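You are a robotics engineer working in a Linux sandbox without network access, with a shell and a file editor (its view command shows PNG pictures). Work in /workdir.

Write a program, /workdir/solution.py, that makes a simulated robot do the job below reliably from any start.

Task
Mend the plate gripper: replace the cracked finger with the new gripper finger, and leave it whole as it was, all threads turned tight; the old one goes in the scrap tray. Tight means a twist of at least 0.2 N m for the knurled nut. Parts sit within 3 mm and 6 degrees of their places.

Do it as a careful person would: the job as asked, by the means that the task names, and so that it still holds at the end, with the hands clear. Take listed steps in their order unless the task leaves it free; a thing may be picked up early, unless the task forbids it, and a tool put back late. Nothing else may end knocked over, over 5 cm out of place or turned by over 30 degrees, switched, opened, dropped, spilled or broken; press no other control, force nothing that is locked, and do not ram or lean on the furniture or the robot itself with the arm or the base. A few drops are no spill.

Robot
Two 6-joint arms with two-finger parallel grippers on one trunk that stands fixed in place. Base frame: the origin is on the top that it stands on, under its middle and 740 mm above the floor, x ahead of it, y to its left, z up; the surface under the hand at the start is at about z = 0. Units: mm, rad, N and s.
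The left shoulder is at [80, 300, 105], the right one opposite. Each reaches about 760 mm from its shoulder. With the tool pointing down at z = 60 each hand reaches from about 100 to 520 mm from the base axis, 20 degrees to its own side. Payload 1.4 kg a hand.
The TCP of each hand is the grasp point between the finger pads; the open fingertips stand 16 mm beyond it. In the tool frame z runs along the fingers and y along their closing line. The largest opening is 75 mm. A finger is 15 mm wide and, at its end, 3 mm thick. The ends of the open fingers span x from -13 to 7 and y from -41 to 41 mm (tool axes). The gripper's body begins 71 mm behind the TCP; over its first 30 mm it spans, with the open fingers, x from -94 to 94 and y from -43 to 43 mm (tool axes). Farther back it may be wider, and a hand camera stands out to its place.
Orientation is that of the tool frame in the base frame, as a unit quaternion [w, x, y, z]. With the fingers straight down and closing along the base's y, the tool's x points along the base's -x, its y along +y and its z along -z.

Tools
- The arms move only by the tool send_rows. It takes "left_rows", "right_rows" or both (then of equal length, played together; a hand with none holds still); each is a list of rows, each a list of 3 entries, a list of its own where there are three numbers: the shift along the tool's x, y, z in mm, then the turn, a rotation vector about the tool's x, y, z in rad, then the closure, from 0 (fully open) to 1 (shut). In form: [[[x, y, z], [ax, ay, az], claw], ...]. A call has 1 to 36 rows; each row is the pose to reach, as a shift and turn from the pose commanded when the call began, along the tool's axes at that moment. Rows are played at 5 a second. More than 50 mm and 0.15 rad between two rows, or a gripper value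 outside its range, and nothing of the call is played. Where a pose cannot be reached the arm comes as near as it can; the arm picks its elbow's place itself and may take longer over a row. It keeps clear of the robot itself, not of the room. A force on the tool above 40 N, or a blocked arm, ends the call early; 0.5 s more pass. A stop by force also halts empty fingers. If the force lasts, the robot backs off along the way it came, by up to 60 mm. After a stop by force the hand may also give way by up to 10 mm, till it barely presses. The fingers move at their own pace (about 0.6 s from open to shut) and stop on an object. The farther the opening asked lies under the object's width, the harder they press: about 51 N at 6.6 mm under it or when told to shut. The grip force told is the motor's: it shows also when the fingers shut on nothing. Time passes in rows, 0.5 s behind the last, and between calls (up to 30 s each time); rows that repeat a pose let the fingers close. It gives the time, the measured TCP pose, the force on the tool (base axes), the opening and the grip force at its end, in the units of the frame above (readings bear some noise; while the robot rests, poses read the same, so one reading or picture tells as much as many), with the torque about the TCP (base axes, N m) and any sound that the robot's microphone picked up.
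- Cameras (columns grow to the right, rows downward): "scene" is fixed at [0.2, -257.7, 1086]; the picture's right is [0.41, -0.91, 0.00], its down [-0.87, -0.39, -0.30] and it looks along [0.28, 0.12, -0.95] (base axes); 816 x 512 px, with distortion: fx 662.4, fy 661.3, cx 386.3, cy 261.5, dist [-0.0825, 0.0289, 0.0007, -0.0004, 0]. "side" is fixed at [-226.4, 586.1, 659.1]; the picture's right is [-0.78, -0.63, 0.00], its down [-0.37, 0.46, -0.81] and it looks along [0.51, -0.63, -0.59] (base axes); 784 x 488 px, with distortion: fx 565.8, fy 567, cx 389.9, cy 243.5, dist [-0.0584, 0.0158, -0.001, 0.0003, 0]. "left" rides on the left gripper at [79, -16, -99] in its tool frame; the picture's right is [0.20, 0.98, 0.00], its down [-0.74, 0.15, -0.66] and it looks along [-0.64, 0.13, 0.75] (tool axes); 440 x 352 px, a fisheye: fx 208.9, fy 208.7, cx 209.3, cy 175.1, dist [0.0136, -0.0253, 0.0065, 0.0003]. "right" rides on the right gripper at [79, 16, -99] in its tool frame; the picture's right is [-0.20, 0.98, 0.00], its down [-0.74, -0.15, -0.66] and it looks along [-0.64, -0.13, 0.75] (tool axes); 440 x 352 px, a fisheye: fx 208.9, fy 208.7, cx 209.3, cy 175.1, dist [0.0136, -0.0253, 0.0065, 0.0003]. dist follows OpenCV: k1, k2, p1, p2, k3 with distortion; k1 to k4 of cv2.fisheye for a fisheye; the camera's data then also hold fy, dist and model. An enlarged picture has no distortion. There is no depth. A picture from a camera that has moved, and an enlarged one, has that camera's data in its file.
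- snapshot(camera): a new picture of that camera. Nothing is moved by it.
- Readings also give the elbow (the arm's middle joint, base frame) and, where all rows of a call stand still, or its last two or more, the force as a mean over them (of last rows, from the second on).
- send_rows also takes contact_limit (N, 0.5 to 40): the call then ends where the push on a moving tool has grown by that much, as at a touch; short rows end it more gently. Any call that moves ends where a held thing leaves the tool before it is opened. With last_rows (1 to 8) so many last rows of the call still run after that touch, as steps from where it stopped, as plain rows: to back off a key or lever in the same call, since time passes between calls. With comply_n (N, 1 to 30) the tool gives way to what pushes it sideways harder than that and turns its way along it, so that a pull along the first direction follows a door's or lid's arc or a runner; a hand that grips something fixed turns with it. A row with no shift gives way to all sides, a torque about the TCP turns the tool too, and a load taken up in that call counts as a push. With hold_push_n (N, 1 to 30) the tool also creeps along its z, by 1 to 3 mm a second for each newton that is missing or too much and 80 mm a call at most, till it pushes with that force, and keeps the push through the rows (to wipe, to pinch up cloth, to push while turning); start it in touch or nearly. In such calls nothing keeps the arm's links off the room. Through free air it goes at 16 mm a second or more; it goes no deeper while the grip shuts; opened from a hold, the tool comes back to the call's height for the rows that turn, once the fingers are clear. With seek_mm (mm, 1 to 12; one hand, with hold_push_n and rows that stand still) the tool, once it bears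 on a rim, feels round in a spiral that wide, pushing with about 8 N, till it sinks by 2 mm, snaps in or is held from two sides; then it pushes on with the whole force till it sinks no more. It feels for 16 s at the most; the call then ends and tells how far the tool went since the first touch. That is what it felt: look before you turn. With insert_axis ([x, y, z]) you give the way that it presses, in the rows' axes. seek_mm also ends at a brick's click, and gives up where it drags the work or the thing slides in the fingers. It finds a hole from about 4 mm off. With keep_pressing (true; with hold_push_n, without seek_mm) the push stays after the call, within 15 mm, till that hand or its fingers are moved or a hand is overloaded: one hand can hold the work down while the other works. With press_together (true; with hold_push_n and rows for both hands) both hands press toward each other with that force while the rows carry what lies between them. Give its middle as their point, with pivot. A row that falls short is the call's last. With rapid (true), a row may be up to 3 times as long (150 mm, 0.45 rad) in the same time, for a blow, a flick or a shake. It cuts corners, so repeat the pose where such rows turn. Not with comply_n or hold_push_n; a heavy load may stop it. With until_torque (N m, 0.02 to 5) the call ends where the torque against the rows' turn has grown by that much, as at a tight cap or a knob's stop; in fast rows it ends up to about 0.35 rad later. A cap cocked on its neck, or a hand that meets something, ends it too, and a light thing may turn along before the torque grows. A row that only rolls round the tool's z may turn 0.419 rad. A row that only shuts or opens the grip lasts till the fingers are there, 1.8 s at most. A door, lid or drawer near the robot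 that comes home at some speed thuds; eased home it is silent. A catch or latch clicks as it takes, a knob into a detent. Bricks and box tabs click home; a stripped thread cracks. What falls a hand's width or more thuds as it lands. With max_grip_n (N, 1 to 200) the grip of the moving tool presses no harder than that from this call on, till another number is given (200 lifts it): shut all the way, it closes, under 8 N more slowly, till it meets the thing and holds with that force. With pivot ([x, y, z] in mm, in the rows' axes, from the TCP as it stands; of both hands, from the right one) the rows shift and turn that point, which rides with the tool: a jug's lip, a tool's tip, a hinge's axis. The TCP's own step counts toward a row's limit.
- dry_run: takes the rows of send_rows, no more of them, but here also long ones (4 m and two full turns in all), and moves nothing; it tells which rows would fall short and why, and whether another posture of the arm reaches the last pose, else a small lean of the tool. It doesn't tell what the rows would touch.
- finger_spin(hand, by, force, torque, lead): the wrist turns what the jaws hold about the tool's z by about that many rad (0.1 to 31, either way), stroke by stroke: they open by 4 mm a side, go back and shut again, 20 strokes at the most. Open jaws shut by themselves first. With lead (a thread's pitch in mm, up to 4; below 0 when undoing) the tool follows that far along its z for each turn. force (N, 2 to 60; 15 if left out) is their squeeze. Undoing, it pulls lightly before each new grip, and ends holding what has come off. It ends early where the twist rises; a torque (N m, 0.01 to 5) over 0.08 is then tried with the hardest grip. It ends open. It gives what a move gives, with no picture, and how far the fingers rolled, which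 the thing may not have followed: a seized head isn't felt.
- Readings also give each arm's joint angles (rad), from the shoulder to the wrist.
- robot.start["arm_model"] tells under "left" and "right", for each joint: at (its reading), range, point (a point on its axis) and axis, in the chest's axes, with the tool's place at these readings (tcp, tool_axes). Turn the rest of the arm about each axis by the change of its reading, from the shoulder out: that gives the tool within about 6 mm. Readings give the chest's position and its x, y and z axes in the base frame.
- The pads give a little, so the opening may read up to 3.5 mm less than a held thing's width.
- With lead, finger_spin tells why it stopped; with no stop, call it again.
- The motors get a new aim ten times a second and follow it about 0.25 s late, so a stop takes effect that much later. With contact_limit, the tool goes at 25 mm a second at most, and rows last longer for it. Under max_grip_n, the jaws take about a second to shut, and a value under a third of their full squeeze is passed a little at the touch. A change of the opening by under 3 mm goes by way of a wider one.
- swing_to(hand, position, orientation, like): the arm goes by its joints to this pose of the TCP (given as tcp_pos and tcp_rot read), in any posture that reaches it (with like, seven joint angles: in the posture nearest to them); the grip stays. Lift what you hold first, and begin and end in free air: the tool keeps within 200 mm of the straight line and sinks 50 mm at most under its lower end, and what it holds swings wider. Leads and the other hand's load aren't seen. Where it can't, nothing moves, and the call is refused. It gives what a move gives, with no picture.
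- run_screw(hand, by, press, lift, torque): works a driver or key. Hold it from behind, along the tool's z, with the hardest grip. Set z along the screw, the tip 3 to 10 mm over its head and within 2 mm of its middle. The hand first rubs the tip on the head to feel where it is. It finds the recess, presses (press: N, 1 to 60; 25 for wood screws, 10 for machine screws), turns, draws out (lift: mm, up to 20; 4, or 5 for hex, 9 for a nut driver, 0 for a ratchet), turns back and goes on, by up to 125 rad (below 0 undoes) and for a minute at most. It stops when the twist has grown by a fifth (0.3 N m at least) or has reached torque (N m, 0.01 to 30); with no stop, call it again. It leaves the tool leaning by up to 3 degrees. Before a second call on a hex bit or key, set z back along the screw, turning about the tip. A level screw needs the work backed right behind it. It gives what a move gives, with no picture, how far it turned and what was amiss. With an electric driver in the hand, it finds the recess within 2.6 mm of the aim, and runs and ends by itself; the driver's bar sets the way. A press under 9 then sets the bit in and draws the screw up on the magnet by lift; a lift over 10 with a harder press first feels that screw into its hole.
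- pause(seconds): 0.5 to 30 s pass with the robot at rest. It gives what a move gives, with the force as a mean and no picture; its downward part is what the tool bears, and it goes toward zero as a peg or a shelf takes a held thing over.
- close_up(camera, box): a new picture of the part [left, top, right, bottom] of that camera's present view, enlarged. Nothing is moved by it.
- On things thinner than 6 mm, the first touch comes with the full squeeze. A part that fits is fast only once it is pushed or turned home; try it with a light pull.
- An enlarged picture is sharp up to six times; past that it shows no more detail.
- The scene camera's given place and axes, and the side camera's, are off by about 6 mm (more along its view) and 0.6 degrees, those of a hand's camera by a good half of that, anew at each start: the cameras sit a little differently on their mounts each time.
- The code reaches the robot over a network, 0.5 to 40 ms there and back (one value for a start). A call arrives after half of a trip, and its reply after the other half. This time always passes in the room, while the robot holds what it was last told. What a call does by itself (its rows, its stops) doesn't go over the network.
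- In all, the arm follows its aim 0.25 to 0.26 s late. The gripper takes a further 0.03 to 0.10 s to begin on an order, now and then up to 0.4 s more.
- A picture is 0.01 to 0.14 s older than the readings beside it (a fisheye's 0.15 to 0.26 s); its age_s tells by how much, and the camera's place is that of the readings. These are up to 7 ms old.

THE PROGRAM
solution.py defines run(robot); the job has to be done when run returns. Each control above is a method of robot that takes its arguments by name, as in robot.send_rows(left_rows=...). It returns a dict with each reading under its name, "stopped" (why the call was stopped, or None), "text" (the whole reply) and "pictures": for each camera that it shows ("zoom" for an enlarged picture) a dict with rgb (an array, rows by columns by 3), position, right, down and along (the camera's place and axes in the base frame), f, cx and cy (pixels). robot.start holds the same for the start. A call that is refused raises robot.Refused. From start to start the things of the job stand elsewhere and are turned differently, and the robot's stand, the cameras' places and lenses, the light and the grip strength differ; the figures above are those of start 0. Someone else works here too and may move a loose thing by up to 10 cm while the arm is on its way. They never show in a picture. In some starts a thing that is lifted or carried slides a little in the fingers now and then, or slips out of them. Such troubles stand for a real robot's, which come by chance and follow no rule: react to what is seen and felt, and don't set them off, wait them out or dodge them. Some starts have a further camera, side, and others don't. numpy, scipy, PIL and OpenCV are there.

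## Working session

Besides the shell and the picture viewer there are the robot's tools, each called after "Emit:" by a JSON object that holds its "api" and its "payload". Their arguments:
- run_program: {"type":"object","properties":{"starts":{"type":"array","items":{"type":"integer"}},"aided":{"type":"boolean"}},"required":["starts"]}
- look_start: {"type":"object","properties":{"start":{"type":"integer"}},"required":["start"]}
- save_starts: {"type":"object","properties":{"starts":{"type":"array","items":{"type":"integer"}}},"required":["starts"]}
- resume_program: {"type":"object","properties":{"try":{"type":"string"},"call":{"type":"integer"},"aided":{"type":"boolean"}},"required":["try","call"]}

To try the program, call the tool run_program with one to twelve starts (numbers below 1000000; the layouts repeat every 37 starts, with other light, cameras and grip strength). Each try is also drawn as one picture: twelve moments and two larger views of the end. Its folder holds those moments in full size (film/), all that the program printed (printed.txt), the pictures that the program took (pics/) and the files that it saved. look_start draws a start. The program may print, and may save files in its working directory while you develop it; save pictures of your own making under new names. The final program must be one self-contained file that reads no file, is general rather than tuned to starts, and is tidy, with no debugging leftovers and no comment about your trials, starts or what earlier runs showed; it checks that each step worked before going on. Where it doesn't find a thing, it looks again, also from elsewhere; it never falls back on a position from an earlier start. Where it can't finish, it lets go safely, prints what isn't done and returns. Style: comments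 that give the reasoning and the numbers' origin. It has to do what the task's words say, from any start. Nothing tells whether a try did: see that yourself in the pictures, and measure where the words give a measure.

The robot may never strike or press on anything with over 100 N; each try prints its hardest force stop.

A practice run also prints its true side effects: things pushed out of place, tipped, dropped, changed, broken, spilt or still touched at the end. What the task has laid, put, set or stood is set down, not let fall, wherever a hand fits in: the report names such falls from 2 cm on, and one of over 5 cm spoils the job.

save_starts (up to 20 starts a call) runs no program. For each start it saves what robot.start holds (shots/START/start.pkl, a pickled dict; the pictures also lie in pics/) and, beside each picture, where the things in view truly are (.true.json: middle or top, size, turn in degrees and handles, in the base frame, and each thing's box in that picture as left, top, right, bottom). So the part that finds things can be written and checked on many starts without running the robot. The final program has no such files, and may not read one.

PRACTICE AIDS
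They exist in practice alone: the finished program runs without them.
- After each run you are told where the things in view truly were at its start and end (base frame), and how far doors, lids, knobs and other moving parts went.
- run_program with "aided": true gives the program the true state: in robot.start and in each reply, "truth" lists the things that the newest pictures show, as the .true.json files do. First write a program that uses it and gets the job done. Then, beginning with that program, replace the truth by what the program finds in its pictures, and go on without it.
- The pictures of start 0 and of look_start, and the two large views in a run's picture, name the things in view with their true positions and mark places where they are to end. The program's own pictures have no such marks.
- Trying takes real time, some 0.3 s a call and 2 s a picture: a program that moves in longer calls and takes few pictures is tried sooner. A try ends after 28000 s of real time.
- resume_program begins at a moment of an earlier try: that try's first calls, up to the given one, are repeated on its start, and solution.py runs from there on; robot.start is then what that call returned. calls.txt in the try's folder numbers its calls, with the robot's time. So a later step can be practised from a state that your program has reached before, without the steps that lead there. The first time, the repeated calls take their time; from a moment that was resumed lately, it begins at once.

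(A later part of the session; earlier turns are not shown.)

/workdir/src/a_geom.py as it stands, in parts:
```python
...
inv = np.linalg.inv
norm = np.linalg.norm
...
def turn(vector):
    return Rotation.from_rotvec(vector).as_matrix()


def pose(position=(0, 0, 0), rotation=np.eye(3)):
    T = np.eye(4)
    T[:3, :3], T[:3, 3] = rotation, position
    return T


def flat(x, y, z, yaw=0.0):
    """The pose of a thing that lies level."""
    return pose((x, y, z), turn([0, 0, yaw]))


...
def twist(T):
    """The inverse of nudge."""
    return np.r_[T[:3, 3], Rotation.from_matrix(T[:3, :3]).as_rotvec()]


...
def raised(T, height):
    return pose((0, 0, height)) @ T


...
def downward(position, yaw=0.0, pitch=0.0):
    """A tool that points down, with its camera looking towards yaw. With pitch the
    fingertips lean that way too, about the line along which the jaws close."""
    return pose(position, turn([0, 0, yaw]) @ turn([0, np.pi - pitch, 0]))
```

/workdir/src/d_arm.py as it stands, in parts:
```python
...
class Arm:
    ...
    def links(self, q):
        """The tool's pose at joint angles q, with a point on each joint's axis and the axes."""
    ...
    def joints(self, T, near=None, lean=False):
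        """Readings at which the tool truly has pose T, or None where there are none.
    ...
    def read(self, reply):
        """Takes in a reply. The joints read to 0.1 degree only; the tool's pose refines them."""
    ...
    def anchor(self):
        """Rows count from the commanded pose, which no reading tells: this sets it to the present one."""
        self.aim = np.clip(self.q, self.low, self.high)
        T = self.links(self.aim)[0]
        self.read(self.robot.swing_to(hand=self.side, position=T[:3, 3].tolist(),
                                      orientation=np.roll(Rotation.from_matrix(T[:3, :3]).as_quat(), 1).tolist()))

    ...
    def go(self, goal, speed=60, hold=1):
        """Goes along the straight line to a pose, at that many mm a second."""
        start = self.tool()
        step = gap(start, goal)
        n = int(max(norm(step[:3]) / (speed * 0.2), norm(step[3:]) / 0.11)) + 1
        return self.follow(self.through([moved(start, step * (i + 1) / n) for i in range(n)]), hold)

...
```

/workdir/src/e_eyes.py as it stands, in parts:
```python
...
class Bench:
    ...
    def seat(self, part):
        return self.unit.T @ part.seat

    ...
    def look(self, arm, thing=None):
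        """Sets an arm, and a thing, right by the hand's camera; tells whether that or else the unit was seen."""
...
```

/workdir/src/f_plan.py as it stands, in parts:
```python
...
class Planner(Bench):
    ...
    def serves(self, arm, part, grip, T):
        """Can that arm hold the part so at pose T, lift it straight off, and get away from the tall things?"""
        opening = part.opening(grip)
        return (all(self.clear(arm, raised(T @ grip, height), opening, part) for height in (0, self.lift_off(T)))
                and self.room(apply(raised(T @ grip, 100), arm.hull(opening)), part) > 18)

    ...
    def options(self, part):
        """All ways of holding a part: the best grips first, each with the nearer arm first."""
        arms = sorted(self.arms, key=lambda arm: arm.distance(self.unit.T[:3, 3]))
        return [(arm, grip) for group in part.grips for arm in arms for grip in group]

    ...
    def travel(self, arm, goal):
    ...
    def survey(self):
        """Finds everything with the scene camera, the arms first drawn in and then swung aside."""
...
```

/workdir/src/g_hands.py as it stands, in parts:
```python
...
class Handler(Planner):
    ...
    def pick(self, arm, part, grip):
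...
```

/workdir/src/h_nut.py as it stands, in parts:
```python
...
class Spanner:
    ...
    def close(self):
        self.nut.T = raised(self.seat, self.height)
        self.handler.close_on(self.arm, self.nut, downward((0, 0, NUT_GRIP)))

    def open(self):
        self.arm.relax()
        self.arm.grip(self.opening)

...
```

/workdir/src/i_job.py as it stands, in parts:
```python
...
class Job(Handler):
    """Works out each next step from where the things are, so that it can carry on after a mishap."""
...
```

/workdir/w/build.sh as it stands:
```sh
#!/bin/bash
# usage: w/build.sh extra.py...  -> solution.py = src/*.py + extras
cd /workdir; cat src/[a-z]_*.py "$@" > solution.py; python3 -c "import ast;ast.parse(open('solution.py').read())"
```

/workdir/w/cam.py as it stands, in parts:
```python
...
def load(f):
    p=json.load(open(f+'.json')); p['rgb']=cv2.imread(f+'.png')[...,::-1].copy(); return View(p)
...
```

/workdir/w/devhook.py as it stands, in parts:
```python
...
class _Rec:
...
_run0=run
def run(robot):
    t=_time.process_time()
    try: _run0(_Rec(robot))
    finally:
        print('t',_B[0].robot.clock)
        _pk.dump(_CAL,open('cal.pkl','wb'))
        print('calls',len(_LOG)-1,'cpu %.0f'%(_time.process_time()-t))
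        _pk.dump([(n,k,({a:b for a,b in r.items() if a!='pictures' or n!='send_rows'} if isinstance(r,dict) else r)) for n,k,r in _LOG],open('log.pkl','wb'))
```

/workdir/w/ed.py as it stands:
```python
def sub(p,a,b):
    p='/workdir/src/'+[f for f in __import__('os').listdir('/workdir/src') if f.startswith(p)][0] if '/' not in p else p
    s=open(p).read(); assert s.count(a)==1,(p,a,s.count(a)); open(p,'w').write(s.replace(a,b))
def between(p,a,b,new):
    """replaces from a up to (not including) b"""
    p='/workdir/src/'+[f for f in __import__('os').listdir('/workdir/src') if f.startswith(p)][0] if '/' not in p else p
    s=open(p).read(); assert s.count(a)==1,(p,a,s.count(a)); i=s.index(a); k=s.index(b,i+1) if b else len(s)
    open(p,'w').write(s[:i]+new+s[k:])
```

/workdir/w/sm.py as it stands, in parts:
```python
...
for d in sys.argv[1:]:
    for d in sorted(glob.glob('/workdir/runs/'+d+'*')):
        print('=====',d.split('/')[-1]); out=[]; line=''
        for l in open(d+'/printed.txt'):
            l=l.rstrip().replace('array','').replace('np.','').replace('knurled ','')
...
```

```bash
cd /workdir && sed -i "s#glob.glob('/workdir/runs/'+d+'\*')#glob.glob('/workdir/runs/'+d+('*' if 'start' not in d else ''))#; s#line+=' | '+re.sub(r'\\\\s+',' ',l)\[:170\]#line+=' | '+re.sub(r\"\\\\('send_rows', |stopped in |; the commanded pose.*|the held thing \",'',re.sub(r'\\\\s+',' ',l))[:170]#" w/sm.py; python3 w/sm.py 031_start0 | cut -c1-900; python3 - <<'E'
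import pickle,numpy as np
L=pickle.load(open('/workdir/runs/031_start0/log.pkl','rb'))
k=[i for i,(n,_,r) in enumerate(L) if isinstance(r,dict) and 'left the tool' in (r.get('stopped') or '')]
for i in list(range(k[0]-7,k[0]+3))+list(range(k[0]+9,k[1]+1))+list(range(k[2]+9,k[2]+18)):
    n,a,r=L[i]
    print(i,n,len(a.get('right_rows',[])),a.get('right_rows',[[0,0,0]])[-1][2],r.get('clock'),r.get('right_tcp_pos'),r.get('right_contact_force'),r.get('right_gripper_width'),r.get('right_grip_force'),[(t['centre'],t['yaw']) for t in r.get('truth',[]) if t['name']=='knurled nut' and t['centre'][1]<0],(r.get('stopped') or '')[11:50])
E
```

```text
===== 031_start0
survey  t=0
undo_nut  t=43.4
set_aside nut t=223.1 r {015 loc 0.48} {016 loc 0.48} {018 loc 0.51} {019 loc 0.51}
set_aside clamp t=237.9 r
scrap  t=271.4 l
put_on new finger t=324.1 r lo[-0.0 -0.3 26.0] lo[-0.1 0.2 0.1] se[0.0 0.2 0.1]
put_on clamp t=379.0 r lo[0.7 0.7 15.7] lo[-0.5 -0.3 0.8] se[-0.5 -0.2 0.7]
put_on nut t=423.6 r lo[-0.2 0.2 6.4] se[0.0 0.0 7.2]
do_up_nut  t=465.7 T0.05 h6.2 T-0.01 h4.4 T-0.02 h3.2 T0.03 h2.6 T0.26 h0.2 | !! Lost nut in do_up_nut close_on t 738.3
review nut t=738.3 |  find_part nut : (True, (([310., -65., 75.]), ([114., 96., 73.])), ([318.0, -58.0, 65.0], 137.0, 0))
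do_up_nut  t=752.1 |  [437] 793.3, ['row 16 (right hand): left the tool T-0.06 h6.2 |  [451] 818.4, ['row 17 (right hand): left the tool T0.00 h5.6 |  [465] 849.9, ['row 14 (right hand): left the tool T0.02 h5.0 T0.42 h4.4 se[-0.1 -0.1 1.1]
check_other_nut  t=882.4 T0.34 h0.0
stand_down  t=915.6 | The plate gripper is mended. | t 921.4 | calls 506 cpu 123
430 pause 0 0 782.4 [317.3, -70.8, 101.6] [2.0, 2.0, 3.0] 44.0 0.2 [([318.0, -58.0, 65.0], 137.0)] 
431 snapshot 0 0 None None None None None [([318.0, -58.0, 65.0], 137.0)] 
432 send_rows 5 0.41600000000000004 784.2 [319.8, -72.4, 80.8] [3.7, 5.1, 2.1] 44.0 0.1 [([318.0, -58.0, 65.0], 137.0)] 
433 pause 0 0 785.2 [319.8, -72.3, 80.2] [2.9, 5.7, 2.5] 44.0 0.0 [([318.0, -58.0, 65.0], 137.0)] 
434 snapshot 0 0 None None None None None [([318.0, -58.0, 65.0], 137.0)] 
435 send_rows 4 0.41600000000000004 787.0 [320.3, -70.7, 80.7] [-5.5, -6.4, -2.9] 44.0 0.0 [([318.0, -58.0, 65.0], 137.0)] 
436 send_rows 3 1.0 788.3 [319.6, -71.0, 80.7] [-5.2, -6.3, -0.6] 25.2 51.3 [([318.0, -58.0, 65.0], 137.0)] 
437 send_rows 32 1.0 793.3 [326.9, -48.8, 81.9] [0.5, -0.2, -0.1] 0.2 39.2 [([318.0, -58.0, 65.0], 137.0)] row 16 (right hand): the held thing lef
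438 swing_to 0 0 794.1 [327.7, -48.9, 81.7] [2.1, 1.3, 0.8] 0.2 39.3 [([318.0, -58.0, 65.0], 137.0)] 
439 send_rows 4 1.0 795.4 [328.5, -51.9, 81.7] [-6.6, -3.8, -3.1] 0.2 39.3 [([318.0, -58.0, 65.0], 137.0)] 
446 send_rows 1 1.0 807.0 [339.2, -58.5, 75.5] [0.5, 0.0, 0.8] 0.2 39.2 [([318.0, -58.0, 65.0], 137.0)] 
447 send_rows 3 0.41600000000000004 808.3 [357.5, -50.1, 77.8] [1.6, 0.5, -0.8] 43.2 0.1 [([318.0, -58.0, 65.0], 137.0)] 
448 send_rows 15 0.41600000000000004 811.9 [319.5, -73.3, 75.6] [4.5, 5.4, 2.2] 43.6 0.1 [([318.0, -58.0, 65.0], 137.0)] 
449 send_rows 3 0.41600000000000004 813.1 [321.5, -71.5, 79.5] [-3.6, -6.4, -3.0] 43.6 0.1 [([318.0, -58.0, 65.0], 137.0)] 
450 send_rows 3 1.0 814.4 [321.1, -72.0, 79.5] [-5.5, -6.4, -0.6] 25.5 50.8 [([318.0, -58.0, 65.0], 137.0)] 
451 send_rows 33 1.0 818.4 [329.5, -49.8, 80.5] [0.7, -0.1, 0.0] 0.0 35.3 [([318.0, -58.0, 65.0], 137.0)] row 17 (right hand): the held thing lef
474 send_rows 1 1.0 863.7 [339.5, -58.6, 74.7] [1.6, 0.3, 1.4] 0.0 39.7 [([318.0, -58.0, 65.0], 137.0)] 
475 send_rows 3 0.41600000000000004 865.3 [358.1, -50.0, 77.7] [0.9, -0.4, -1.2] 43.6 0.0 [([318.0, -58.0, 65.0], 137.0)] 
476 send_rows 15 0.41600000000000004 868.9 [318.7, -71.7, 74.2] [4.8, 6.4, 1.5] 43.7 0.0 [([318.0, -58.0, 65.0], 137.0)] 
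477 send_rows 3 0.41600000000000004 870.0 [320.2, -71.4, 77.8] [-4.0, -6.9, -2.7] 43.7 0.1 [([318.0, -58.0, 65.0], 137.0)] 
478 send_rows 3 1.0 871.3 [320.4, -71.3, 77.9] [-4.0, -6.6, -0.5] 25.5 51.3 [([318.0, -58.0, 65.0], 137.0)] 
479 send_rows 32 1.0 875.8 [319.4, -62.5, 79.2] [1.0, 0.1, 0.5] 25.5 50.7 [([318.0, -58.0, 65.0], 136.0)] row 12 (right hand): the torque grew by
480 swing_to 0 0 876.5 [319.2, -62.2, 79.3] [0.0, 0.3, -1.8] 25.5 50.7 [([318.0, -58.0, 65.0], 136.0)] 
481 send_rows 4 1.0 877.8 [320.0, -64.0, 79.2] [-3.6, -3.7, -3.6] 25.5 50.8 [([318.0, -58.0, 65.0], 136.0)] 
482 send_rows 1 1.0 878.5 [319.9, -63.0, 79.3] [-1.9, -0.2, -1.7] 25.5 50.8 [([318.0, -58.0, 65.0], 136.0)] 
```

```bash
cd /workdir && grep -n "h 0.2\|h 0.0\|T0\|!!" runs/031_start0/printed.txt | sed -n '1,40p' | cut -c1-120 | awk 'NR>1 && NR<16'; python3 - <<'E'
import pickle,numpy as np
L=pickle.load(open('/workdir/runs/031_start0/log.pkl','rb'))
k=[i for i,(n,_,r) in enumerate(L) if isinstance(r,dict) and 715<r.get('clock',0)<739]
for i in k:
    n,a,r=L[i]
    print(i,n,len(a.get('right_rows',[])),round(a.get('right_rows',[[0,0,0]])[-1][2],1),r.get('right_tcp_pos'),r.get('right_torque'),r.get('right_gripper_width'),r.get('right_grip_force'),[(t['centre'][2],t['yaw']) for t in r.get('truth',[]) if t['name']=='knurled nut' and t['centre'][1]<0],(r.get('stopped') or '')[11:50])
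E
```

```text
179:    swing to -1.13: yaw -0.23 h 0.2 dz -0.6 M -0.10 w 25.3
180:    swing to -0.29: yaw -0.25 h 0.2 dz 0.1 M -0.27 w 25.3
181:    swing to -0.33: yaw -0.29 h 0.2 dz 0.2 M -0.29 w 25.3
182:    swing to -0.37: yaw -0.33 h 0.2 dz -0.3 M -0.29 w 25.3
183:    swing to -0.41: yaw -0.37 h 0.2 dz -0.0 M -0.33 w 25.3
184:    swing to -0.45: yaw -0.42 h 0.2 dz -0.0 M -0.31 w 25.3
185:    swing to -0.50: yaw -0.46 h 0.2 dz -0.2 M -0.37 w 25.3
187:    swing to -1.13: yaw -1.07 h 0.2 dz -0.5 M -0.52 w 25.3
188:!! Lost knurled nut in do_up_nut close_on t 738.3
259:    swing to 0.93: yaw 0.93 h 0.0 dz 0.3 M -0.21 w 26.0
260:    swing to 0.85: yaw 0.86 h 0.0 dz -0.2 M -0.20 w 26.0
261:    swing to 0.79: yaw 0.80 h 0.0 dz 0.1 M -0.25 w 26.0
262:    swing to 0.72: yaw 0.74 h 0.0 dz -0.0 M -0.23 w 26.0
263:    swing to 0.66: yaw 0.68 h 0.0 dz -0.3 M -0.36 w 26.0
385 send_rows 32 1.0 [323.4, -64.3, 73.6] [-0.57, 0.25, -0.32] 25.3 50.7 [(65.0, -177.0)] row 26 (right hand): the torque grew by
386 swing_to 0 0 [323.6, -64.5, 73.7] [-0.3, 0.3, 0.1] 25.3 51.2 [(65.0, -177.0)] 
387 send_rows 4 1.0 [323.7, -65.1, 73.9] [0.22, -0.26, 0.27] 25.3 51.3 [(65.0, -178.0)] 
388 send_rows 4 1.0 [323.9, -65.4, 74.0] [0.29, -0.34, 0.29] 25.3 51.0 [(65.0, -180.0)] 
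389 send_rows 4 1.0 [324.6, -64.9, 73.6] [-0.1, 0.04, 0.29] 25.3 51.1 [(65.0, 178.0)] 
390 send_rows 4 1.0 [324.7, -65.1, 73.5] [0.21, -0.31, 0.33] 25.3 50.9 [(65.0, 176.0)] 
391 send_rows 4 1.0 [324.8, -65.2, 73.4] [-0.09, -0.01, 0.31] 25.3 50.7 [(65.0, 173.0)] 
392 send_rows 4 1.0 [324.5, -65.7, 73.2] [0.17, -0.24, 0.37] 25.3 50.9 [(65.0, 171.0)] 
393 send_rows 8 1.0 [323.9, -66.4, 71.7] [0.03, -0.36, 0.53] 25.3 50.3 [(65.0, 136.0)] 
394 send_rows 1 1.0 [324.1, -66.7, 71.7] [-0.05, -0.28, -0.04] 25.3 50.8 [(65.0, 136.0)] 
395 send_rows 3 0.4 [326.1, -65.6, 72.1] [0.03, -0.05, -0.05] 43.3 0.1 [(65.0, 136.0)] 
396 send_rows 15 0.4 [309.9, -53.7, 73.5] [-0.04, -0.09, -0.19] 43.2 0.1 [(65.0, 137.0)] 
397 send_rows 4 0.4 [310.6, -54.6, 73.6] [0.1, 0.2, 0.04] 42.9 0.1 [(65.0, 137.0)] 
398 send_rows 3 1.0 [307.1, -60.0, 74.0] [0.14, -0.02, 0.05] 0.1 39.7 [(65.0, 137.0)] 
399 send_rows 3 0.4 [318.7, -64.1, 76.3] [0.17, 0.0, 0.05] 44.0 0.0 [(65.0, 137.0)] 
```

```bash
cd /workdir && python3 - <<'E'
import pickle,numpy as np
np.set_printoptions(precision=3,suppress=True,linewidth=200)
L=pickle.load(open('/workdir/runs/031_start0/log.pkl','rb'))
for i in [379,380,381,382,383,384,385,392,393,394,395,396,397,398,399,444,445,446,447,448]:
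    n,a,r=L[i]
    rows=a.get('right_rows',[[[0]*3,[0]*3,0]])
    print(i,n,len(rows),np.round(rows[-1][0],1),np.round(rows[-1][1],2),r.get('right_tcp_pos'),np.array(r.get('right_joint angles'))[[0,1,3,4,5,6]],r.get('right_gripper_width'),[l for l in r['text'].split('\n') if not l.startswith(('clock','left','right_','chest','right joints'))])
E
```

```text
379 send_rows 32 [-1.2 -4.   4.4] [ 0.02  0.02 -2.63] [323.7, -65.7, 71.9] [0.607 0.321 1.662 1.206 1.574 1.794] 25.4 []
380 send_rows 1 [-0.4 -0.1 -2. ] [ 0.    0.   -0.02] [323.7, -65.9, 71.9] [0.606 0.321 1.66  1.208 1.574 1.792] 25.4 []
381 send_rows 3 [0. 0. 0.] [-0.  0.  0.] [323.8, -66.0, 71.9] [0.606 0.321 1.66  1.208 1.574 1.792] 44.2 []
382 send_rows 15 [-5.  -4.7 -1.6] [0.01 0.   2.5 ] [316.4, -69.4, 73.0] [ 0.845  0.311  1.667  1.22   1.541 -1.724] 44.3 []
383 send_rows 4 [-0.9 -3.  -0.3] [-0.02  0.02  0.16] [319.2, -69.1, 73.3] [ 0.85   0.335  1.637  1.222  1.562 -1.606] 44.2 []
384 send_rows 3 [0. 0. 0.] [ 0.  0. -0.] [318.4, -69.9, 73.8] [ 0.852  0.337  1.635  1.229  1.562 -1.599] 25.3 []
385 send_rows 32 [-1.2 -4.   4.4] [ 0.02  0.02 -2.63] [323.4, -64.3, 73.6] [0.634 0.457 1.468 1.255 1.578 0.942] 25.3 ['stopped in row 26 (right hand): the torque grew by the amount asked; the commanded pose is now the measured one']
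392 send_rows 4 [ 1.9 -4.5 -0.3] [0.02 0.01 0.05] [324.5, -65.7, 73.2] [0.613 0.435 1.504 1.255 1.574 1.148] 25.3 []
393 send_rows 8 [0.7 5.5 5.5] [-0.02 -0.    0.62] [323.9, -66.4, 71.7] [0.604 0.328 1.653 1.208 1.576 1.747] 25.3 []
394 send_rows 1 [-4.8  0.8 -1.5] [-0.   -0.02 -0.07] [324.1, -66.7, 71.7] [0.604 0.326 1.653 1.21  1.578 1.754] 25.3 []
395 send_rows 3 [ 0. -0.  0.] [-0. -0. -0.] [326.1, -65.6, 72.1] [0.604 0.326 1.653 1.203 1.578 1.756] 43.3 []
396 send_rows 15 [-4.  -4.9 -1.6] [0.01 0.01 2.55] [309.9, -53.7, 73.5] [ 0.86   0.304  1.667  1.19   1.482 -1.717] 43.2 []
397 send_rows 4 [-0.9 -3.  -0.3] [-0.02  0.02  0.16] [310.6, -54.6, 73.6] [ 0.862  0.328  1.634  1.206  1.492 -1.599] 42.9 []
398 send_rows 3 [-0. -0.  0.] [-0.  0. -0.] [307.1, -60.0, 74.0] [ 0.867  0.33   1.634  1.23   1.504 -1.59 ] 0.1 []
399 send_rows 3 [-0. -0.  0.] [-0.  0. -0.] [318.7, -64.1, 76.3] [ 0.86   0.33   1.632  1.215  1.562 -1.592] 44.0 []
444 send_rows 4 [-0.2  0.1  0. ] [-0.    0.    0.05] [330.5, -52.0, 81.4] [0.724 0.531 1.319 1.271 1.564 0.129] 0.2 []
445 send_rows 18 [-8.1  2.4 -1.2] [-0.05 -0.02  1.79] [338.1, -59.4, 75.5] [0.602 0.33  1.635 1.175 1.581 1.805] 0.2 []
446 send_rows 1 [ 1.3 15.5 -1.2] [-0.04  0.01 -0.01] [339.2, -58.5, 75.5] [0.6   0.33  1.634 1.169 1.58  1.812] 0.2 []
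447 send_rows 3 [0. 0. 0.] [ 0. -0. -0.] [357.5, -50.1, 77.8] [0.597 0.33  1.63  1.094 1.59  1.815] 43.2 []
448 send_rows 15 [ -6.6 -19.8  -3.8] [ 0.02 -0.06  2.48] [319.5, -73.3, 75.6] [ 0.836  0.314  1.653  1.237  1.553 -1.726] 43.6 []
```

```bash
cd /workdir && ls runs/031_start0/pics | wc -l; ls runs/031_start0/pics | sed -n '1,12p' | tr '\n' ' '; ls runs/031_start0/pics | tail -3; sed -n '393,400p' runs/031_start0/calls.txt | cut -c1-200; python3 - <<'E'
import pickle,numpy as np
np.set_printoptions(precision=1,suppress=True,linewidth=200)
L=pickle.load(open('/workdir/runs/031_start0/log.pkl','rb'))
for i in [376,377,378,379,380,381,382,383,384,385,392,393,394,395,396,397,398,399]:
    n,a,r=L[i]
    print(i,n,r.get('right_tcp_pos'),r.get('right_contact_force'),r.get('right_gripper_width'),r.get('right_grip_force'))
for i in range(330,410):
    n,a,r=L[i]
    if '_arms' in r and a['camera']=='right':
        p=[x[2]['right_tcp_pos'] for x in L[:i] if 'right_tcp_pos' in x[2]][-1]
        print(i,'read',p,'believed',r['_arms'][0][0][:3,3],dict(r['_things'])['plate gripper'][:3,3])
E
```

```text
240
000_left.json 000_left.png 000_right.json 000_right.png 000_scene.json 000_scene.png 000_side.json 000_side.png 006_scene.json 006_scene.png 007_zoom.json 007_zoom.png 538_left.png
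541_left.json
541_left.png
393 728.3 s send_rows
394 729.0 s send_rows
395 730.4 s send_rows
396 734.0 s send_rows
397 735.3 s send_rows
398 736.8 s send_rows
399 738.3 s send_rows
400 740.1 s send_rows
376 send_rows [318.3, -70.8, 70.9] [4.4, 5.4, 1.6] 43.5 0.1
377 send_rows [319.4, -70.2, 74.1] [-3.4, -5.5, -2.2] 43.5 0.1
378 send_rows [319.1, -70.5, 74.2] [-4.5, -6.7, -0.8] 25.4 51.5
379 send_rows [323.7, -65.7, 71.9] [5.6, 1.5, 3.2] 25.4 51.2
380 send_rows [323.7, -65.9, 71.9] [1.5, 1.1, 0.6] 25.4 50.8
381 send_rows [323.8, -66.0, 71.9] [2.0, 0.2, 0.4] 44.2 0.1
382 send_rows [316.4, -69.4, 73.0] [2.4, 6.0, 2.5] 44.3 0.7
383 send_rows [319.2, -69.1, 73.3] [-5.0, -6.9, -2.2] 44.2 0.0
384 send_rows [318.4, -69.9, 73.8] [-5.3, -6.5, -0.3] 25.3 50.9
385 send_rows [323.4, -64.3, 73.6] [-4.6, -0.4, -0.1] 25.3 50.7
392 send_rows [324.5, -65.7, 73.2] [6.8, 3.8, 2.3] 25.3 50.9
393 send_rows [323.9, -66.4, 71.7] [7.0, 1.4, 3.6] 25.3 50.3
394 send_rows [324.1, -66.7, 71.7] [-1.7, -2.2, 0.2] 25.3 50.8
395 send_rows [326.1, -65.6, 72.1] [-1.9, -1.3, -1.4] 43.3 0.1
396 send_rows [309.9, -53.7, 73.5] [-1.7, 7.4, 4.5] 43.2 0.1
397 send_rows [310.6, -54.6, 73.6] [-5.9, -2.5, -1.3] 42.9 0.1
398 send_rows [307.1, -60.0, 74.0] [-6.2, -1.8, -0.9] 0.1 39.7
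399 send_rows [318.7, -64.1, 76.3] [-4.5, -2.7, -1.1] 44.0 0.0
369 read [320.0, -74.1, 72.9] believed [311.9 -64.8  73.2] [313.4 -63.    0. ]
```

```bash
cd /workdir && cat > w/calls.py <<'E'
import pickle,numpy as np,sys
from scipy.spatial.transform import Rotation
np.set_printoptions(precision=1,suppress=True,linewidth=200)
run,side,a,b=sys.argv[1:5]; name=sys.argv[5] if len(sys.argv)>5 else 'knurled nut'
L=pickle.load(open(f'/workdir/runs/{run}/log.pkl','rb'))
for i in range(int(a),int(b)+1):
    n,k,r=L[i]
    if not isinstance(r,dict) or side+'_tcp_pos' not in r: continue
    p=np.array(r[side+'_tcp_pos']); R=Rotation.from_quat(np.roll(r[side+'_tcp_rot'],-1)).as_matrix()
    ts=[t for t in r.get('truth',[]) if t['name']==name]; t=min(ts,key=lambda t:np.linalg.norm(np.array(t['centre'])-p)) if ts else {}
    print(i,n[:4],len(k.get(side+'_rows',[])),p,'q6 %.2f'%r[side+'_joint angles'][6],'F',np.round(r[side+'_contact_force']),'M %.2f'%(np.array(r[side+'_torque'])@R[:,2]),'w',r[side+'_gripper_width'],'|',t.get('centre'),t.get('yaw'),t.get('tilt') or '',(r.get('stopped') or '')[11:17],(r.get('stopped') or '').split(': ')[-1][4:14])
E
python3 w/calls.py 031_start22 right 524 537; python3 w/calls.py 031_start3 left 462 492 | awk 'NR<3 || NR>7'
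```

```text
524 send 4 [ 270.  -117.1   77.7] q6 1.03 F [4. 3. 4.] M -0.11 w 25.7 | [268.0, -108.0, 66.0] 29.0   
525 send 4 [ 270.1 -117.    77.6] q6 1.07 F [6. 5. 3.] M -0.09 w 25.7 | [268.0, -108.0, 66.0] 27.0   
526 send 4 [ 270.  -116.9   77.5] q6 1.11 F [6. 3. 3.] M -0.09 w 25.7 | [268.0, -108.0, 66.0] 24.0   
527 send 4 [ 270.2 -117.    77.2] q6 1.16 F [6. 4. 4.] M -0.12 w 25.7 | [268.0, -108.0, 66.0] 21.0   
528 send 4 [ 270.1 -116.7   77.2] q6 1.20 F [5. 4. 4.] M -0.11 w 25.7 | [268.0, -108.0, 66.0] 19.0   
529 send 7 [ 269.9 -115.9   74.5] q6 1.78 F [5. 3. 4.] M -0.13 w 25.8 | [268.0, -108.0, 66.0] -16.0   
530 send 1 [ 270.2 -116.1   74.7] q6 1.79 F [2. 0. 1.] M -0.01 w 25.7 | [268.0, -108.0, 66.0] -16.0   
531 send 3 [ 269.9 -115.8   74.7] q6 1.79 F [0. 1. 0.] M 0.04 w 43.5 | [268.0, -108.0, 66.0] -16.0   
532 send 15 [ 271.9 -126.3   71.9] q6 -1.80 F [4. 4. 1.] M 0.09 w 43.5 | [268.0, -108.0, 66.0] -16.0   
533 send 4 [ 274.4 -122.9   73.8] q6 -1.67 F [-2. -6. -2.] M -0.10 w 43.5 | [268.0, -108.0, 66.0] -16.0   
534 send 3 [ 273.8 -123.5   74.1] q6 -1.67 F [-2. -4. -0.] M -0.15 w 25.6 | [268.0, -108.0, 66.0] -16.0   
535 send 33 [ 288.9 -122.3   72.4] q6 0.82 F [-2. -3. -2.] M 0.10 w 0.1 | [268.0, -108.0, 65.0] -102.0  row 26 held thing
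536 swin 0 [ 289.9 -122.5   72. ] q6 0.80 F [ 0. -0. -0.] M -0.09 w 0.1 | [268.0, -108.0, 65.0] -102.0   
537 send 4 [ 287.2 -121.9   74.8] q6 0.86 F [-2. -8. -5.] M -0.11 w 0.1 | [268.0, -108.0, 65.0] -102.0   
462 send 4 [416.8 157.   78.6] q6 1.63 F [-8.  1. -3.] M -0.09 w 43.7 | [417.0, 160.0, 66.0] 26.0   
463 send 3 [415.9 157.1  78.9] q6 1.63 F [-9.  2.  0.] M -0.07 w 25.4 | [417.0, 160.0, 66.0] 26.0   
469 send 4 [416.9 159.6  77. ] q6 -0.97 F [10. -4.  4.] M -0.38 w 25.4 | [417.0, 160.0, 65.0] -134.0   
470 send 4 [417.  159.5  77. ] q6 -1.02 F [10. -3.  4.] M -0.40 w 25.4 | [417.0, 160.0, 65.0] -137.0   
471 send 4 [417.1 159.5  77. ] q6 -1.07 F [10. -4.  5.] M -0.41 w 25.4 | [417.0, 160.0, 65.0] -140.0   
472 send 1 [417.  159.9  76.6] q6 -1.07 F [ 1. -0.  0.] M -0.05 w 25.4 | [417.0, 160.0, 65.0] -140.0   
473 send 3 [417.2 159.9  76.6] q6 -1.07 F [-1.  1. -1.] M 0.05 w 43.3 | [417.0, 160.0, 65.0] -140.0   
474 send 13 [415.9 157.   76.6] q6 1.76 F [ 8. -2.  1.] M 0.08 w 43.3 | [417.0, 160.0, 65.0] -139.0   
475 send 4 [417.6 157.   78.3] q6 1.63 F [-8.  2. -3.] M -0.08 w 43.3 | [417.0, 160.0, 65.0] -139.0   
476 send 3 [416.1 157.   78.7] q6 1.63 F [-8.  1. -0.] M -0.10 w 25.3 | [417.0, 160.0, 65.0] -139.0   
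477 send 26 [432.6 148.5  74.8] q6 -0.21 F [-4.  1. -3.] M 0.06 w 0.0 | [417.0, 160.0, 65.0] 170.0  row 19 torque gre
478 swin 0 [433.3 147.8  74.8] q6 -0.19 F [ 1.  0. -0.] M -0.06 w 0.0 | [417.0, 160.0, 65.0] 170.0   
479 send 4 [431.8 149.   76.5] q6 -0.24 F [-8.  3. -4.] M -0.06 w 0.0 | [417.0, 160.0, 65.0] 170.0   
480 send 4 [431.4 148.7  77.1] q6 -0.29 F [12. -6.  3.] M -0.07 w 0.0 | [417.0, 160.0, 65.0] 170.0   
481 send 4 [431.6 149.   77. ] q6 -0.35 F [ 9. -5.  1.] M -0.11 w 0.0 | [417.0, 160.0, 65.0] 170.0   
482 send 4 [431.4 148.5  76.9] q6 -0.40 F [12. -6.  4.] M -0.10 w 0.0 | [417.0, 160.0, 65.0] 170.0   
483 send 4 [431.2 147.8  77.2] q6 -0.46 F [12. -6.  3.] M -0.07 w 0.0 | [417.0, 160.0, 65.0] 170.0   
484 send 4 [431.2 148.1  77.1] q6 -0.52 F [10. -7.  2.] M -0.09 w 0.0 | [417.0, 160.0, 65.0] 170.0   
485 send 8 [429.1 144.5  75.6] q6 -1.10 F [ 8. -6.  3.] M -0.07 w 0.0 | [417.0, 160.0, 65.0] 170.0   
486 send 1 [430.1 143.4  75.4] q6 -1.10 F [-1. -0. -1.] M 0.01 w 0.0 | [417.0, 160.0, 65.0] 170.0   
487 send 3 [437.3 140.2  76.5] q6 -1.10 F [ 0.  0. -0.] M -0.00 w 43.9 | [417.0, 160.0, 65.0] 170.0   
488 send 13 [416.6 156.5  76.6] q6 1.76 F [ 8. -2.  1.] M 0.11 w 44.2 | [417.0, 160.0, 65.0] 170.0   
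489 send 4 [417.3 157.4  78.6] q6 1.64 F [-9.  2. -3.] M -0.08 w 44.2 | [417.0, 160.0, 65.0] 170.0   
490 send 3 [416.1 157.6  78.3] q6 1.63 F [-10.   2.   1.] M -0.22 w 25.7 | [417.0, 160.0, 65.0] 170.0   
491 send 26 [436.6 158.9  78.1] q6 0.27 F [ 2. -0. -0.] M 0.07 w 0.1 | [417.0, 160.0, 65.0] 169.0  row 14 held thing
492 swin 0 [436.9 158.5  78.2] q6 0.28 F [ 0.  1. -1.] M -0.07 w 0.1 | [417.0, 160.0, 65.0] 169.0   
```

```bash
cd /workdir && cat > w/track.py <<'E'
import pickle,numpy as np,sys
# jumps of loose things that no hand holds, and sliding of held ones
from scipy.spatial.transform import Rotation
np.set_printoptions(precision=0,suppress=True,linewidth=200)
for run in sys.argv[1:]:
    L=pickle.load(open(f'/workdir/runs/{run}/log.pkl','rb')); known={}; held={}; out=[]; state={}
    for i,(n,k,r) in enumerate(L):
        if not isinstance(r,dict): continue
        if 'clock' in r: state=r
        else: continue
        for t in r.get('truth',[]):
            if 'centre' not in t: continue
            c=np.array(t['centre']); nm=t['name']
            if nm in('gripper finger','finger clamp','knurled nut'):
                fixed=known.setdefault(nm+'F',None)
                if fixed is None:
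                    cs=[np.array(x['centre']) for x in L[0][2]['truth'] if x['name']==nm]; cf=np.array([x['centre'] for x in L[0][2]['truth'] if x['name']=='cracked finger'][0])
                    fixed=known[nm+'F']=max((x for x in cs if x[2]>35),key=lambda x:np.linalg.norm(x-cf))
                if np.linalg.norm(c-fixed)<3: continue
            h=None
            for s in('left','right'):
                if r[s+'_grip_force']>20 and r[s+'_gripper_width']>5 and np.linalg.norm(np.array(r[s+'_tcp_pos'])-c)<30: h=s
            if h:
                R=Rotation.from_quat(np.roll(r[h+'_tcp_rot'],-1)).as_matrix(); rel=(c-r[h+'_tcp_pos'])@R
                if nm in held and abs(rel-held[nm][0])[2]>3: out.append(f'{i} slide {nm} {rel-held[nm][0]} tilt {t.get("tilt")}')
                held[nm]=(rel,i)
            else:
                if nm in known and nm not in held and np.linalg.norm(c-known[nm][0])>10: out.append(f'{known[nm][1]}-{i} t={r["clock"]} {nm} {known[nm][0]}->{c} R{np.array(r["right_tcp_pos"])} L{np.array(r["left_tcp_pos"])}')
                held.pop(nm,None)
            known[nm]=(c,i)
    print(run,*out,sep='\n   ')
E
python3 w/track.py $(ls runs | grep 031_); grep -h "plan clamp  10" runs/031_start{6,24,35}/printed.txt | cut -c1-90
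```

```text
031_start0
   158 slide scrap tray [  0.   1. -11.] tilt 0
   257 slide knurled nut [-14.   7.   4.] tilt 1
031_start11
031_start18
   164 slide scrap tray [-3.  0. -4.] tilt 0
031_start21
031_start22
   95 slide knurled nut [ 7. 10.  3.] tilt 1
   177 slide cracked finger [ 0. -5. -4.] tilt 2
   185 slide scrap tray [ -4.  -1. -12.] tilt 0
   381 slide knurled nut [18. 18.  4.] tilt 0
   395 slide knurled nut [17. 19.  3.] tilt 0
   417 slide knurled nut [17. 18.  4.] tilt 0
   482 slide knurled nut [15. 20.  3.] tilt 0
   507 slide knurled nut [17. 19.  4.] tilt 0
031_start24
   35 slide knurled nut [-22.  -1.   5.] tilt 0
   40 slide knurled nut [-22.  -1.   5.] tilt 0
   45 slide knurled nut [-22.  -1.   5.] tilt 0
   50 slide knurled nut [-22.  -1.   4.] tilt 0
   58 slide knurled nut [-23.  -1.   4.] tilt 0
   63 slide knurled nut [-22.  -1.   5.] tilt 0
   68 slide knurled nut [-22.  -1.   4.] tilt 0
   73 slide knurled nut [-22.  -1.   5.] tilt 0
   81 slide knurled nut [-23.  -1.   4.] tilt 0
   86 slide knurled nut [-21.  -2.   5.] tilt 1
   147 slide cracked finger [-3.  2. -5.] tilt 1
   155 slide scrap tray [ -2.   1. -13.] tilt 0
   200-201 t=379.2 finger clamp [ 186. -207.    5.]->[ 159. -273.    5.] R[ 187. -214.   45.] L[ 88. 528. 138.]
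031_start27
   173 slide finger clamp [ 6. -5. -3.] tilt 1
   205 slide cracked finger [ 0.  1. -4.] tilt 1
   213 slide scrap tray [ -2.   2. -11.] tilt 0
   459 slide knurled nut [-29. -11.   4.] tilt 0
031_start28
   130 slide finger clamp [ 0. -1. -4.] tilt 1
   154 slide cracked finger [ 3. -7. -3.] tilt 1
   162 slide scrap tray [ -3.   1. -12.] tilt 0
   186 slide gripper finger [-3. -1. -4.] tilt 1
031_start3
   41 slide finger clamp [  9. -18.   3.] tilt 0
   59 slide knurled nut [-6. -1.  3.] tilt 0
   69 slide knurled nut [-6. -1.  3.] tilt 0
   171 slide scrap tray [ -4.  -1. -11.] tilt 0
031_start35
   132 slide finger clamp [-1.  2. -3.] tilt 2
   165 slide scrap tray [ -1.   1. -15.] tilt 0
   172-173 t=353.7 finger clamp [ 193. -214.    5.]->[ 126. -254.    5.] R[ 204. -118.   57.] L[ 88. 500. 133.]
031_start36
031_start6
   147 slide cracked finger [-2.  2. -4.] tilt 1
   155 slide scrap tray [ -4.  -1. -10.] tilt 0
   175 slide spares rest [-1.  0. 14.] tilt 0
   217-218 t=395.4 finger clamp [ 181. -201.    5.]->[ 132. -262.    5.] R[ 180. -203.   44.] L[112. 509. 134.]
  plan clamp  10.00: ('right', 'final', array([ 191., -200.,    0.]), 0, 'grip', array([-1
  plan clamp  10.00: ('right', 'final', array([ 211., -220.,    0.]), 0, 'grip', array([-1
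  plan clamp  10.00: ('right', 'final', array([ 210., -225.,    0.]), -29, 'grip', array([
```

```bash
cd /workdir && python3 - <<'E'
exec(open('/workdir/w/ed.py').read())
D='/workdir/w/devhook.py'
sub(D,"""    t=_time.process_time()
    try: _run0(_Rec(robot))
    finally:
""","""    t=_time.process_time(); so=_sys.stdout; _sys.stdout=open('trace.txt','w')
    try: _run0(_Rec(robot))
    except SystemExit: pass
    except BaseException: print(_tb.format_exc()[-900:])
    finally:
        _sys.stdout.close(); _sys.stdout=so; print(open('trace.txt').read().strip().split('\\n')[-1][:90]); _sys.stdout=open('trace.txt','a')
""")
s=open(D).read()+"        _sys.stdout.close(); _sys.stdout=so\n"; open(D,'w').write(s)
sub('/workdir/w/sm.py',"open(d+'/printed.txt')","open(d+'/trace.txt' if __import__('os').path.exists(d+'/trace.txt') else d+'/printed.txt')")
E
cat > w/x30.py <<'E'

def run(robot):
    job=Job(robot); job.survey(); part=job.new
    arm,grip=next(o for o in job.options(part) if job.serves(o[0],part,o[1],part.T))
    home=part.T.copy()
    job.pick(arm,part,grip)
    t0=robot.clock
    try:
        for k in range(16):
            for T in (raised(job.seat(part),50),raised(home,25)):
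                job.travel(arm,T@inv(part.T))
            if k%2: job.look(arm,part); print('held',k,robot.clock-t0,twist(inv(part.held)@part.T),arm.opening)
        print('no slip in',robot.clock-t0)
    except Lost: print('slip at',k,robot.clock-t0)
E
cat > w/x31.py <<'E'

def run(robot):
    import re
    job=Job(robot); arm=job.arms[0]; arm.go(flat(*arm.base,0)@downward((250,0,135)),150); arm.anchor()
    back=inv(arm.links(arm.aim)[0]); out=[]
    for bearing in (0.5,):
      for yaw in (0,np.pi/2,-np.pi/2):
        for lean in (0,-0.3,-0.6):
          for z in (16,60,120):
            Ts=[flat(*arm.base,bearing)@pose((r,0,z),turn([0,-lean,0]))@downward((0,0,0),yaw) for r in range(240,50,-10)]
            rows=[[s[:3].tolist(),s[3:].tolist(),0.4] for s in (twist(back@T) for T in Ts)]
            r=robot.dry_run(right_rows=rows)
            mine=[q is not None for q in (arm.joints(T) for T in Ts)]
            k=mine.index(False) if False in mine else len(mine)
            print('yaw %.1f lean %.1f z %d'%(yaw,lean,z),'mine fails at',240-10*k,r['text'][:260].replace('\n',' '))
    print('done')
E
w/build.sh w/x30.py w/devhook.py
```

```text
(no output)
```

Emit:
{"api": "run_program", "payload": {"starts": [35,11,22,0,18,27], "aided": true}}

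```text
start 35: the program ran to its end; ended at 217 s after 92 calls; force stops 0; side effects: pg finger1 is still touched; picture: runs/032_start35/film.png
truly, at the start (base frame, mm): gripper finger middle [207.0, 108.0, 42.0], turned 90.0 degrees; finger clamp middle [257.0, 108.0, 52.0], turned -90.0 degrees; gripper finger middle [206.0, -119.0, 23.0], turned -123.0 degrees; finger clamp middle [257.0, -8.0, 52.0], turned -90.0 degrees; knurled nut middle [268.0, 108.0, 65.0], turned -90.0 degrees; knurled nut middle [268.0, -8.0, 65.0], turned -90.0 degrees; cracked finger middle [207.0, -8.0, 42.0], turned -90.0 degrees; scrap top [361.0, 268.0, 4.0], turned -61.0 degrees; scrap tray middle [361.0, 268.0, 15.0], turned -61.0 degrees; spares rest middle [207.0, -120.0, 9.0], turned -123.0 degrees; leaflet middle [509.0, -106.0, 133.0], turned -111.0 degrees
truly, at the end (base frame, mm): gripper finger middle [207.0, 108.0, 42.0], turned 90.0 degrees; finger clamp middle [257.0, 108.0, 52.0], turned -90.0 degrees; gripper finger middle [205.0, -122.0, 43.0], turned -123.0 degrees; finger clamp middle [257.0, -8.0, 52.0], turned -90.0 degrees; knurled nut middle [268.0, 108.0, 65.0], turned -90.0 degrees; knurled nut middle [268.0, -8.0, 65.0], turned -90.0 degrees; cracked finger middle [207.0, -8.0, 42.0], turned -90.0 degrees; scrap top [361.0, 268.0, 4.0], turned -61.0 degrees; spares rest middle [207.0, -120.0, 9.0], turned -123.0 degrees; leaflet middle [509.0, -106.0, 133.0], turned -111.0 degrees; scrap tray middle [361.0, 268.0, 15.0], turned -61.0 degrees
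no slip in 135.39999999999998

start 11: the program ran to its end; ended at 232 s after 96 calls; force stops 0; side effects: pg finger1 is still touched; picture: runs/032_start11/film.png
truly, at the start (base frame, mm): gripper finger middle [207.0, 108.0, 42.0], turned 90.0 degrees; finger clamp middle [257.0, 108.0, 52.0], turned -90.0 degrees; gripper finger middle [114.0, -94.0, 23.0], turned -94.0 degrees; finger clamp middle [257.0, -8.0, 52.0], turned -90.0 degrees; knurled nut middle [268.0, 108.0, 65.0], turned -90.0 degrees; knurled nut middle [268.0, -8.0, 65.0], turned -90.0 degrees; cracked finger middle [207.0, -8.0, 42.0], turned -90.0 degrees; scrap top [265.0, 225.0, 4.0], turned -92.0 degrees; leaflet middle [531.0, -111.0, 133.0], turned -103.0 degrees; scrap tray middle [265.0, 225.0, 15.0], turned -92.0 degrees; spares rest middle [116.0, -95.0, 9.0], turned -94.0 degrees
truly, at the end (base frame, mm): gripper finger middle [207.0, 108.0, 42.0], turned 90.0 degrees; finger clamp middle [257.0, 108.0, 52.0], turned -90.0 degrees; gripper finger middle [114.0, -97.0, 46.0], turned -94.0 degrees; finger clamp middle [257.0, -8.0, 52.0], turned -90.0 degrees; knurled nut middle [268.0, 108.0, 65.0], turned -90.0 degrees; knurled nut middle [268.0, -8.0, 65.0], turned -90.0 degrees; cracked finger middle [207.0, -8.0, 42.0], turned -90.0 degrees; scrap top [265.0, 225.0, 4.0], turned -92.0 degrees; spares rest middle [116.0, -95.0, 9.0], turned -94.0 degrees; scrap tray middle [265.0, 225.0, 15.0], turned -92.0 degrees; leaflet middle [531.0, -111.0, 133.0], turned -103.0 degrees
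no slip in 137.1

start 22: the program ran to its end; ended at 222 s after 93 calls; force stops 0; side effects: pg finger1 is still touched; picture: runs/032_start22/film.png
truly, at the start (base frame, mm): gripper finger middle [207.0, 8.0, 42.0], turned 90.0 degrees; finger clamp middle [257.0, 8.0, 52.0], turned -90.0 degrees; gripper finger middle [275.0, -216.0, 23.0], turned -90.0 degrees; finger clamp middle [257.0, -108.0, 52.0], turned -90.0 degrees; knurled nut middle [268.0, 8.0, 65.0], turned -90.0 degrees; knurled nut middle [268.0, -108.0, 65.0], turned -90.0 degrees; cracked finger middle [207.0, -108.0, 42.0], turned -90.0 degrees; scrap top [242.0, 148.0, 4.0], turned -76.0 degrees; leaflet middle [528.0, -241.0, 133.0], turned -102.0 degrees; spares rest middle [276.0, -216.0, 9.0], turned -90.0 degrees; scrap tray middle [242.0, 148.0, 15.0], turned -76.0 degrees
truly, at the end (base frame, mm): gripper finger middle [207.0, 8.0, 42.0], turned 90.0 degrees; finger clamp middle [257.0, 8.0, 52.0], turned -90.0 degrees; gripper finger middle [273.0, -219.0, 43.0], turned -89.0 degrees; finger clamp middle [257.0, -108.0, 52.0], turned -90.0 degrees; knurled nut middle [268.0, 8.0, 65.0], turned -90.0 degrees; knurled nut middle [268.0, -108.0, 65.0], turned -90.0 degrees; cracked finger middle [207.0, -108.0, 42.0], turned -90.0 degrees; scrap top [242.0, 148.0, 4.0], turned -76.0 degrees; spares rest middle [276.0, -216.0, 9.0], turned -90.0 degrees; leaflet middle [528.0, -241.0, 133.0], turned -102.0 degrees; scrap tray middle [242.0, 148.0, 15.0], turned -76.0 degrees
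no slip in 133.0

start 0: the program ran to its end; ended at 223 s after 93 calls; force stops 0; side effects: pg finger1 is still touched; picture: runs/032_start0/film.png
truly, at the start (base frame, mm): gripper finger middle [257.0, 58.0, 42.0], turned 90.0 degrees; finger clamp middle [307.0, 58.0, 52.0], turned -90.0 degrees; gripper finger middle [261.0, -190.0, 23.0], turned -122.0 degrees; finger clamp middle [307.0, -58.0, 52.0], turned -90.0 degrees; knurled nut middle [318.0, 58.0, 65.0], turned -90.0 degrees; knurled nut middle [318.0, -58.0, 65.0], turned -90.0 degrees; cracked finger middle [257.0, -58.0, 42.0], turned -90.0 degrees; scrap top [319.0, 237.0, 4.0], turned -120.0 degrees; scrap tray middle [319.0, 237.0, 15.0], turned -120.0 degrees; leaflet middle [559.0, -326.0, 133.0], turned -80.0 degrees; spares rest middle [262.0, -191.0, 9.0], turned -122.0 degrees
truly, at the end (base frame, mm): gripper finger middle [257.0, 58.0, 42.0], turned 90.0 degrees; finger clamp middle [307.0, 58.0, 52.0], turned -90.0 degrees; gripper finger middle [270.0, -201.0, 35.0], turned -123.0 degrees; finger clamp middle [307.0, -58.0, 52.0], turned -90.0 degrees; knurled nut middle [318.0, 58.0, 65.0], turned -90.0 degrees; knurled nut middle [318.0, -58.0, 65.0], turned -90.0 degrees; cracked finger middle [257.0, -58.0, 42.0], turned -90.0 degrees; scrap top [319.0, 237.0, 4.0], turned -120.0 degrees; spares rest middle [262.0, -191.0, 9.0], turned -122.0 degrees; leaflet middle [559.0, -326.0, 133.0], turned -80.0 degrees; scrap tray middle [319.0, 237.0, 15.0], turned -120.0 degrees
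no slip in 140.8

start 18: the program ran to its end; ended at 226 s after 91 calls; force stops 0; side effects: pg finger1 is still touched; picture: runs/032_start18/film.png
truly, at the start (base frame, mm): gripper finger middle [257.0, 8.0, 42.0], turned 90.0 degrees; finger clamp middle [307.0, 8.0, 52.0], turned -90.0 degrees; gripper finger middle [165.0, -178.0, 23.0], turned -112.0 degrees; finger clamp middle [307.0, -108.0, 52.0], turned -90.0 degrees; knurled nut middle [318.0, 8.0, 65.0], turned -90.0 degrees; knurled nut middle [318.0, -108.0, 65.0], turned -90.0 degrees; cracked finger middle [257.0, -108.0, 42.0], turned -90.0 degrees; scrap top [217.0, 164.0, 4.0], turned -115.0 degrees; leaflet middle [586.0, -241.0, 133.0], turned -98.0 degrees; scrap tray middle [217.0, 164.0, 15.0], turned -115.0 degrees; spares rest middle [166.0, -179.0, 9.0], turned -112.0 degrees
truly, at the end (base frame, mm): gripper finger middle [257.0, 8.0, 42.0], turned 90.0 degrees; finger clamp middle [307.0, 8.0, 52.0], turned -90.0 degrees; gripper finger middle [164.0, -178.0, 47.0], turned -112.0 degrees; finger clamp middle [307.0, -108.0, 52.0], turned -90.0 degrees; knurled nut middle [318.0, 8.0, 65.0], turned -90.0 degrees; knurled nut middle [318.0, -108.0, 65.0], turned -90.0 degrees; cracked finger middle [257.0, -108.0, 42.0], turned -90.0 degrees; scrap top [217.0, 164.0, 4.0], turned -115.0 degrees; spares rest middle [166.0, -179.0, 9.0], turned -112.0 degrees; scrap tray middle [217.0, 164.0, 15.0], turned -115.0 degrees; leaflet middle [586.0, -241.0, 133.0], turned -98.0 degrees
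no slip in 135.0

start 27: the program ran to its end; ended at 226 s after 81 calls; force stops 0; side effects: pg finger1 is still touched; picture: runs/032_start27/film.png
truly, at the start (base frame, mm): gripper finger middle [257.0, 108.0, 42.0], turned 90.0 degrees; finger clamp middle [307.0, 108.0, 52.0], turned -90.0 degrees; gripper finger middle [358.0, -111.0, 23.0], turned -129.0 degrees; finger clamp middle [307.0, -8.0, 52.0], turned -90.0 degrees; knurled nut middle [318.0, 108.0, 65.0], turned -90.0 degrees; knurled nut middle [318.0, -8.0, 65.0], turned -90.0 degrees; cracked finger middle [257.0, -8.0, 42.0], turned -90.0 degrees; scrap top [402.0, 222.0, 4.0], turned -106.0 degrees; scrap tray middle [402.0, 222.0, 15.0], turned -106.0 degrees; leaflet middle [613.0, -271.0, 133.0], turned -95.0 degrees; spares rest middle [359.0, -112.0, 9.0], turned -129.0 degrees
truly, at the end (base frame, mm): gripper finger middle [257.0, 108.0, 42.0], turned 90.0 degrees; finger clamp middle [307.0, 108.0, 52.0], turned -90.0 degrees; gripper finger middle [358.0, -116.0, 44.0], turned -128.0 degrees; finger clamp middle [307.0, -8.0, 52.0], turned -90.0 degrees; knurled nut middle [318.0, 108.0, 65.0], turned -90.0 degrees; knurled nut middle [318.0, -8.0, 65.0], turned -90.0 degrees; cracked finger middle [257.0, -8.0, 42.0], turned -90.0 degrees; scrap top [402.0, 222.0, 4.0], turned -106.0 degrees; spares rest middle [359.0, -112.0, 9.0], turned -129.0 degrees; leaflet middle [613.0, -271.0, 133.0], turned -95.0 degrees; scrap tray middle [402.0, 222.0, 15.0], turned -106.0 degrees
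no slip in 145.5
```

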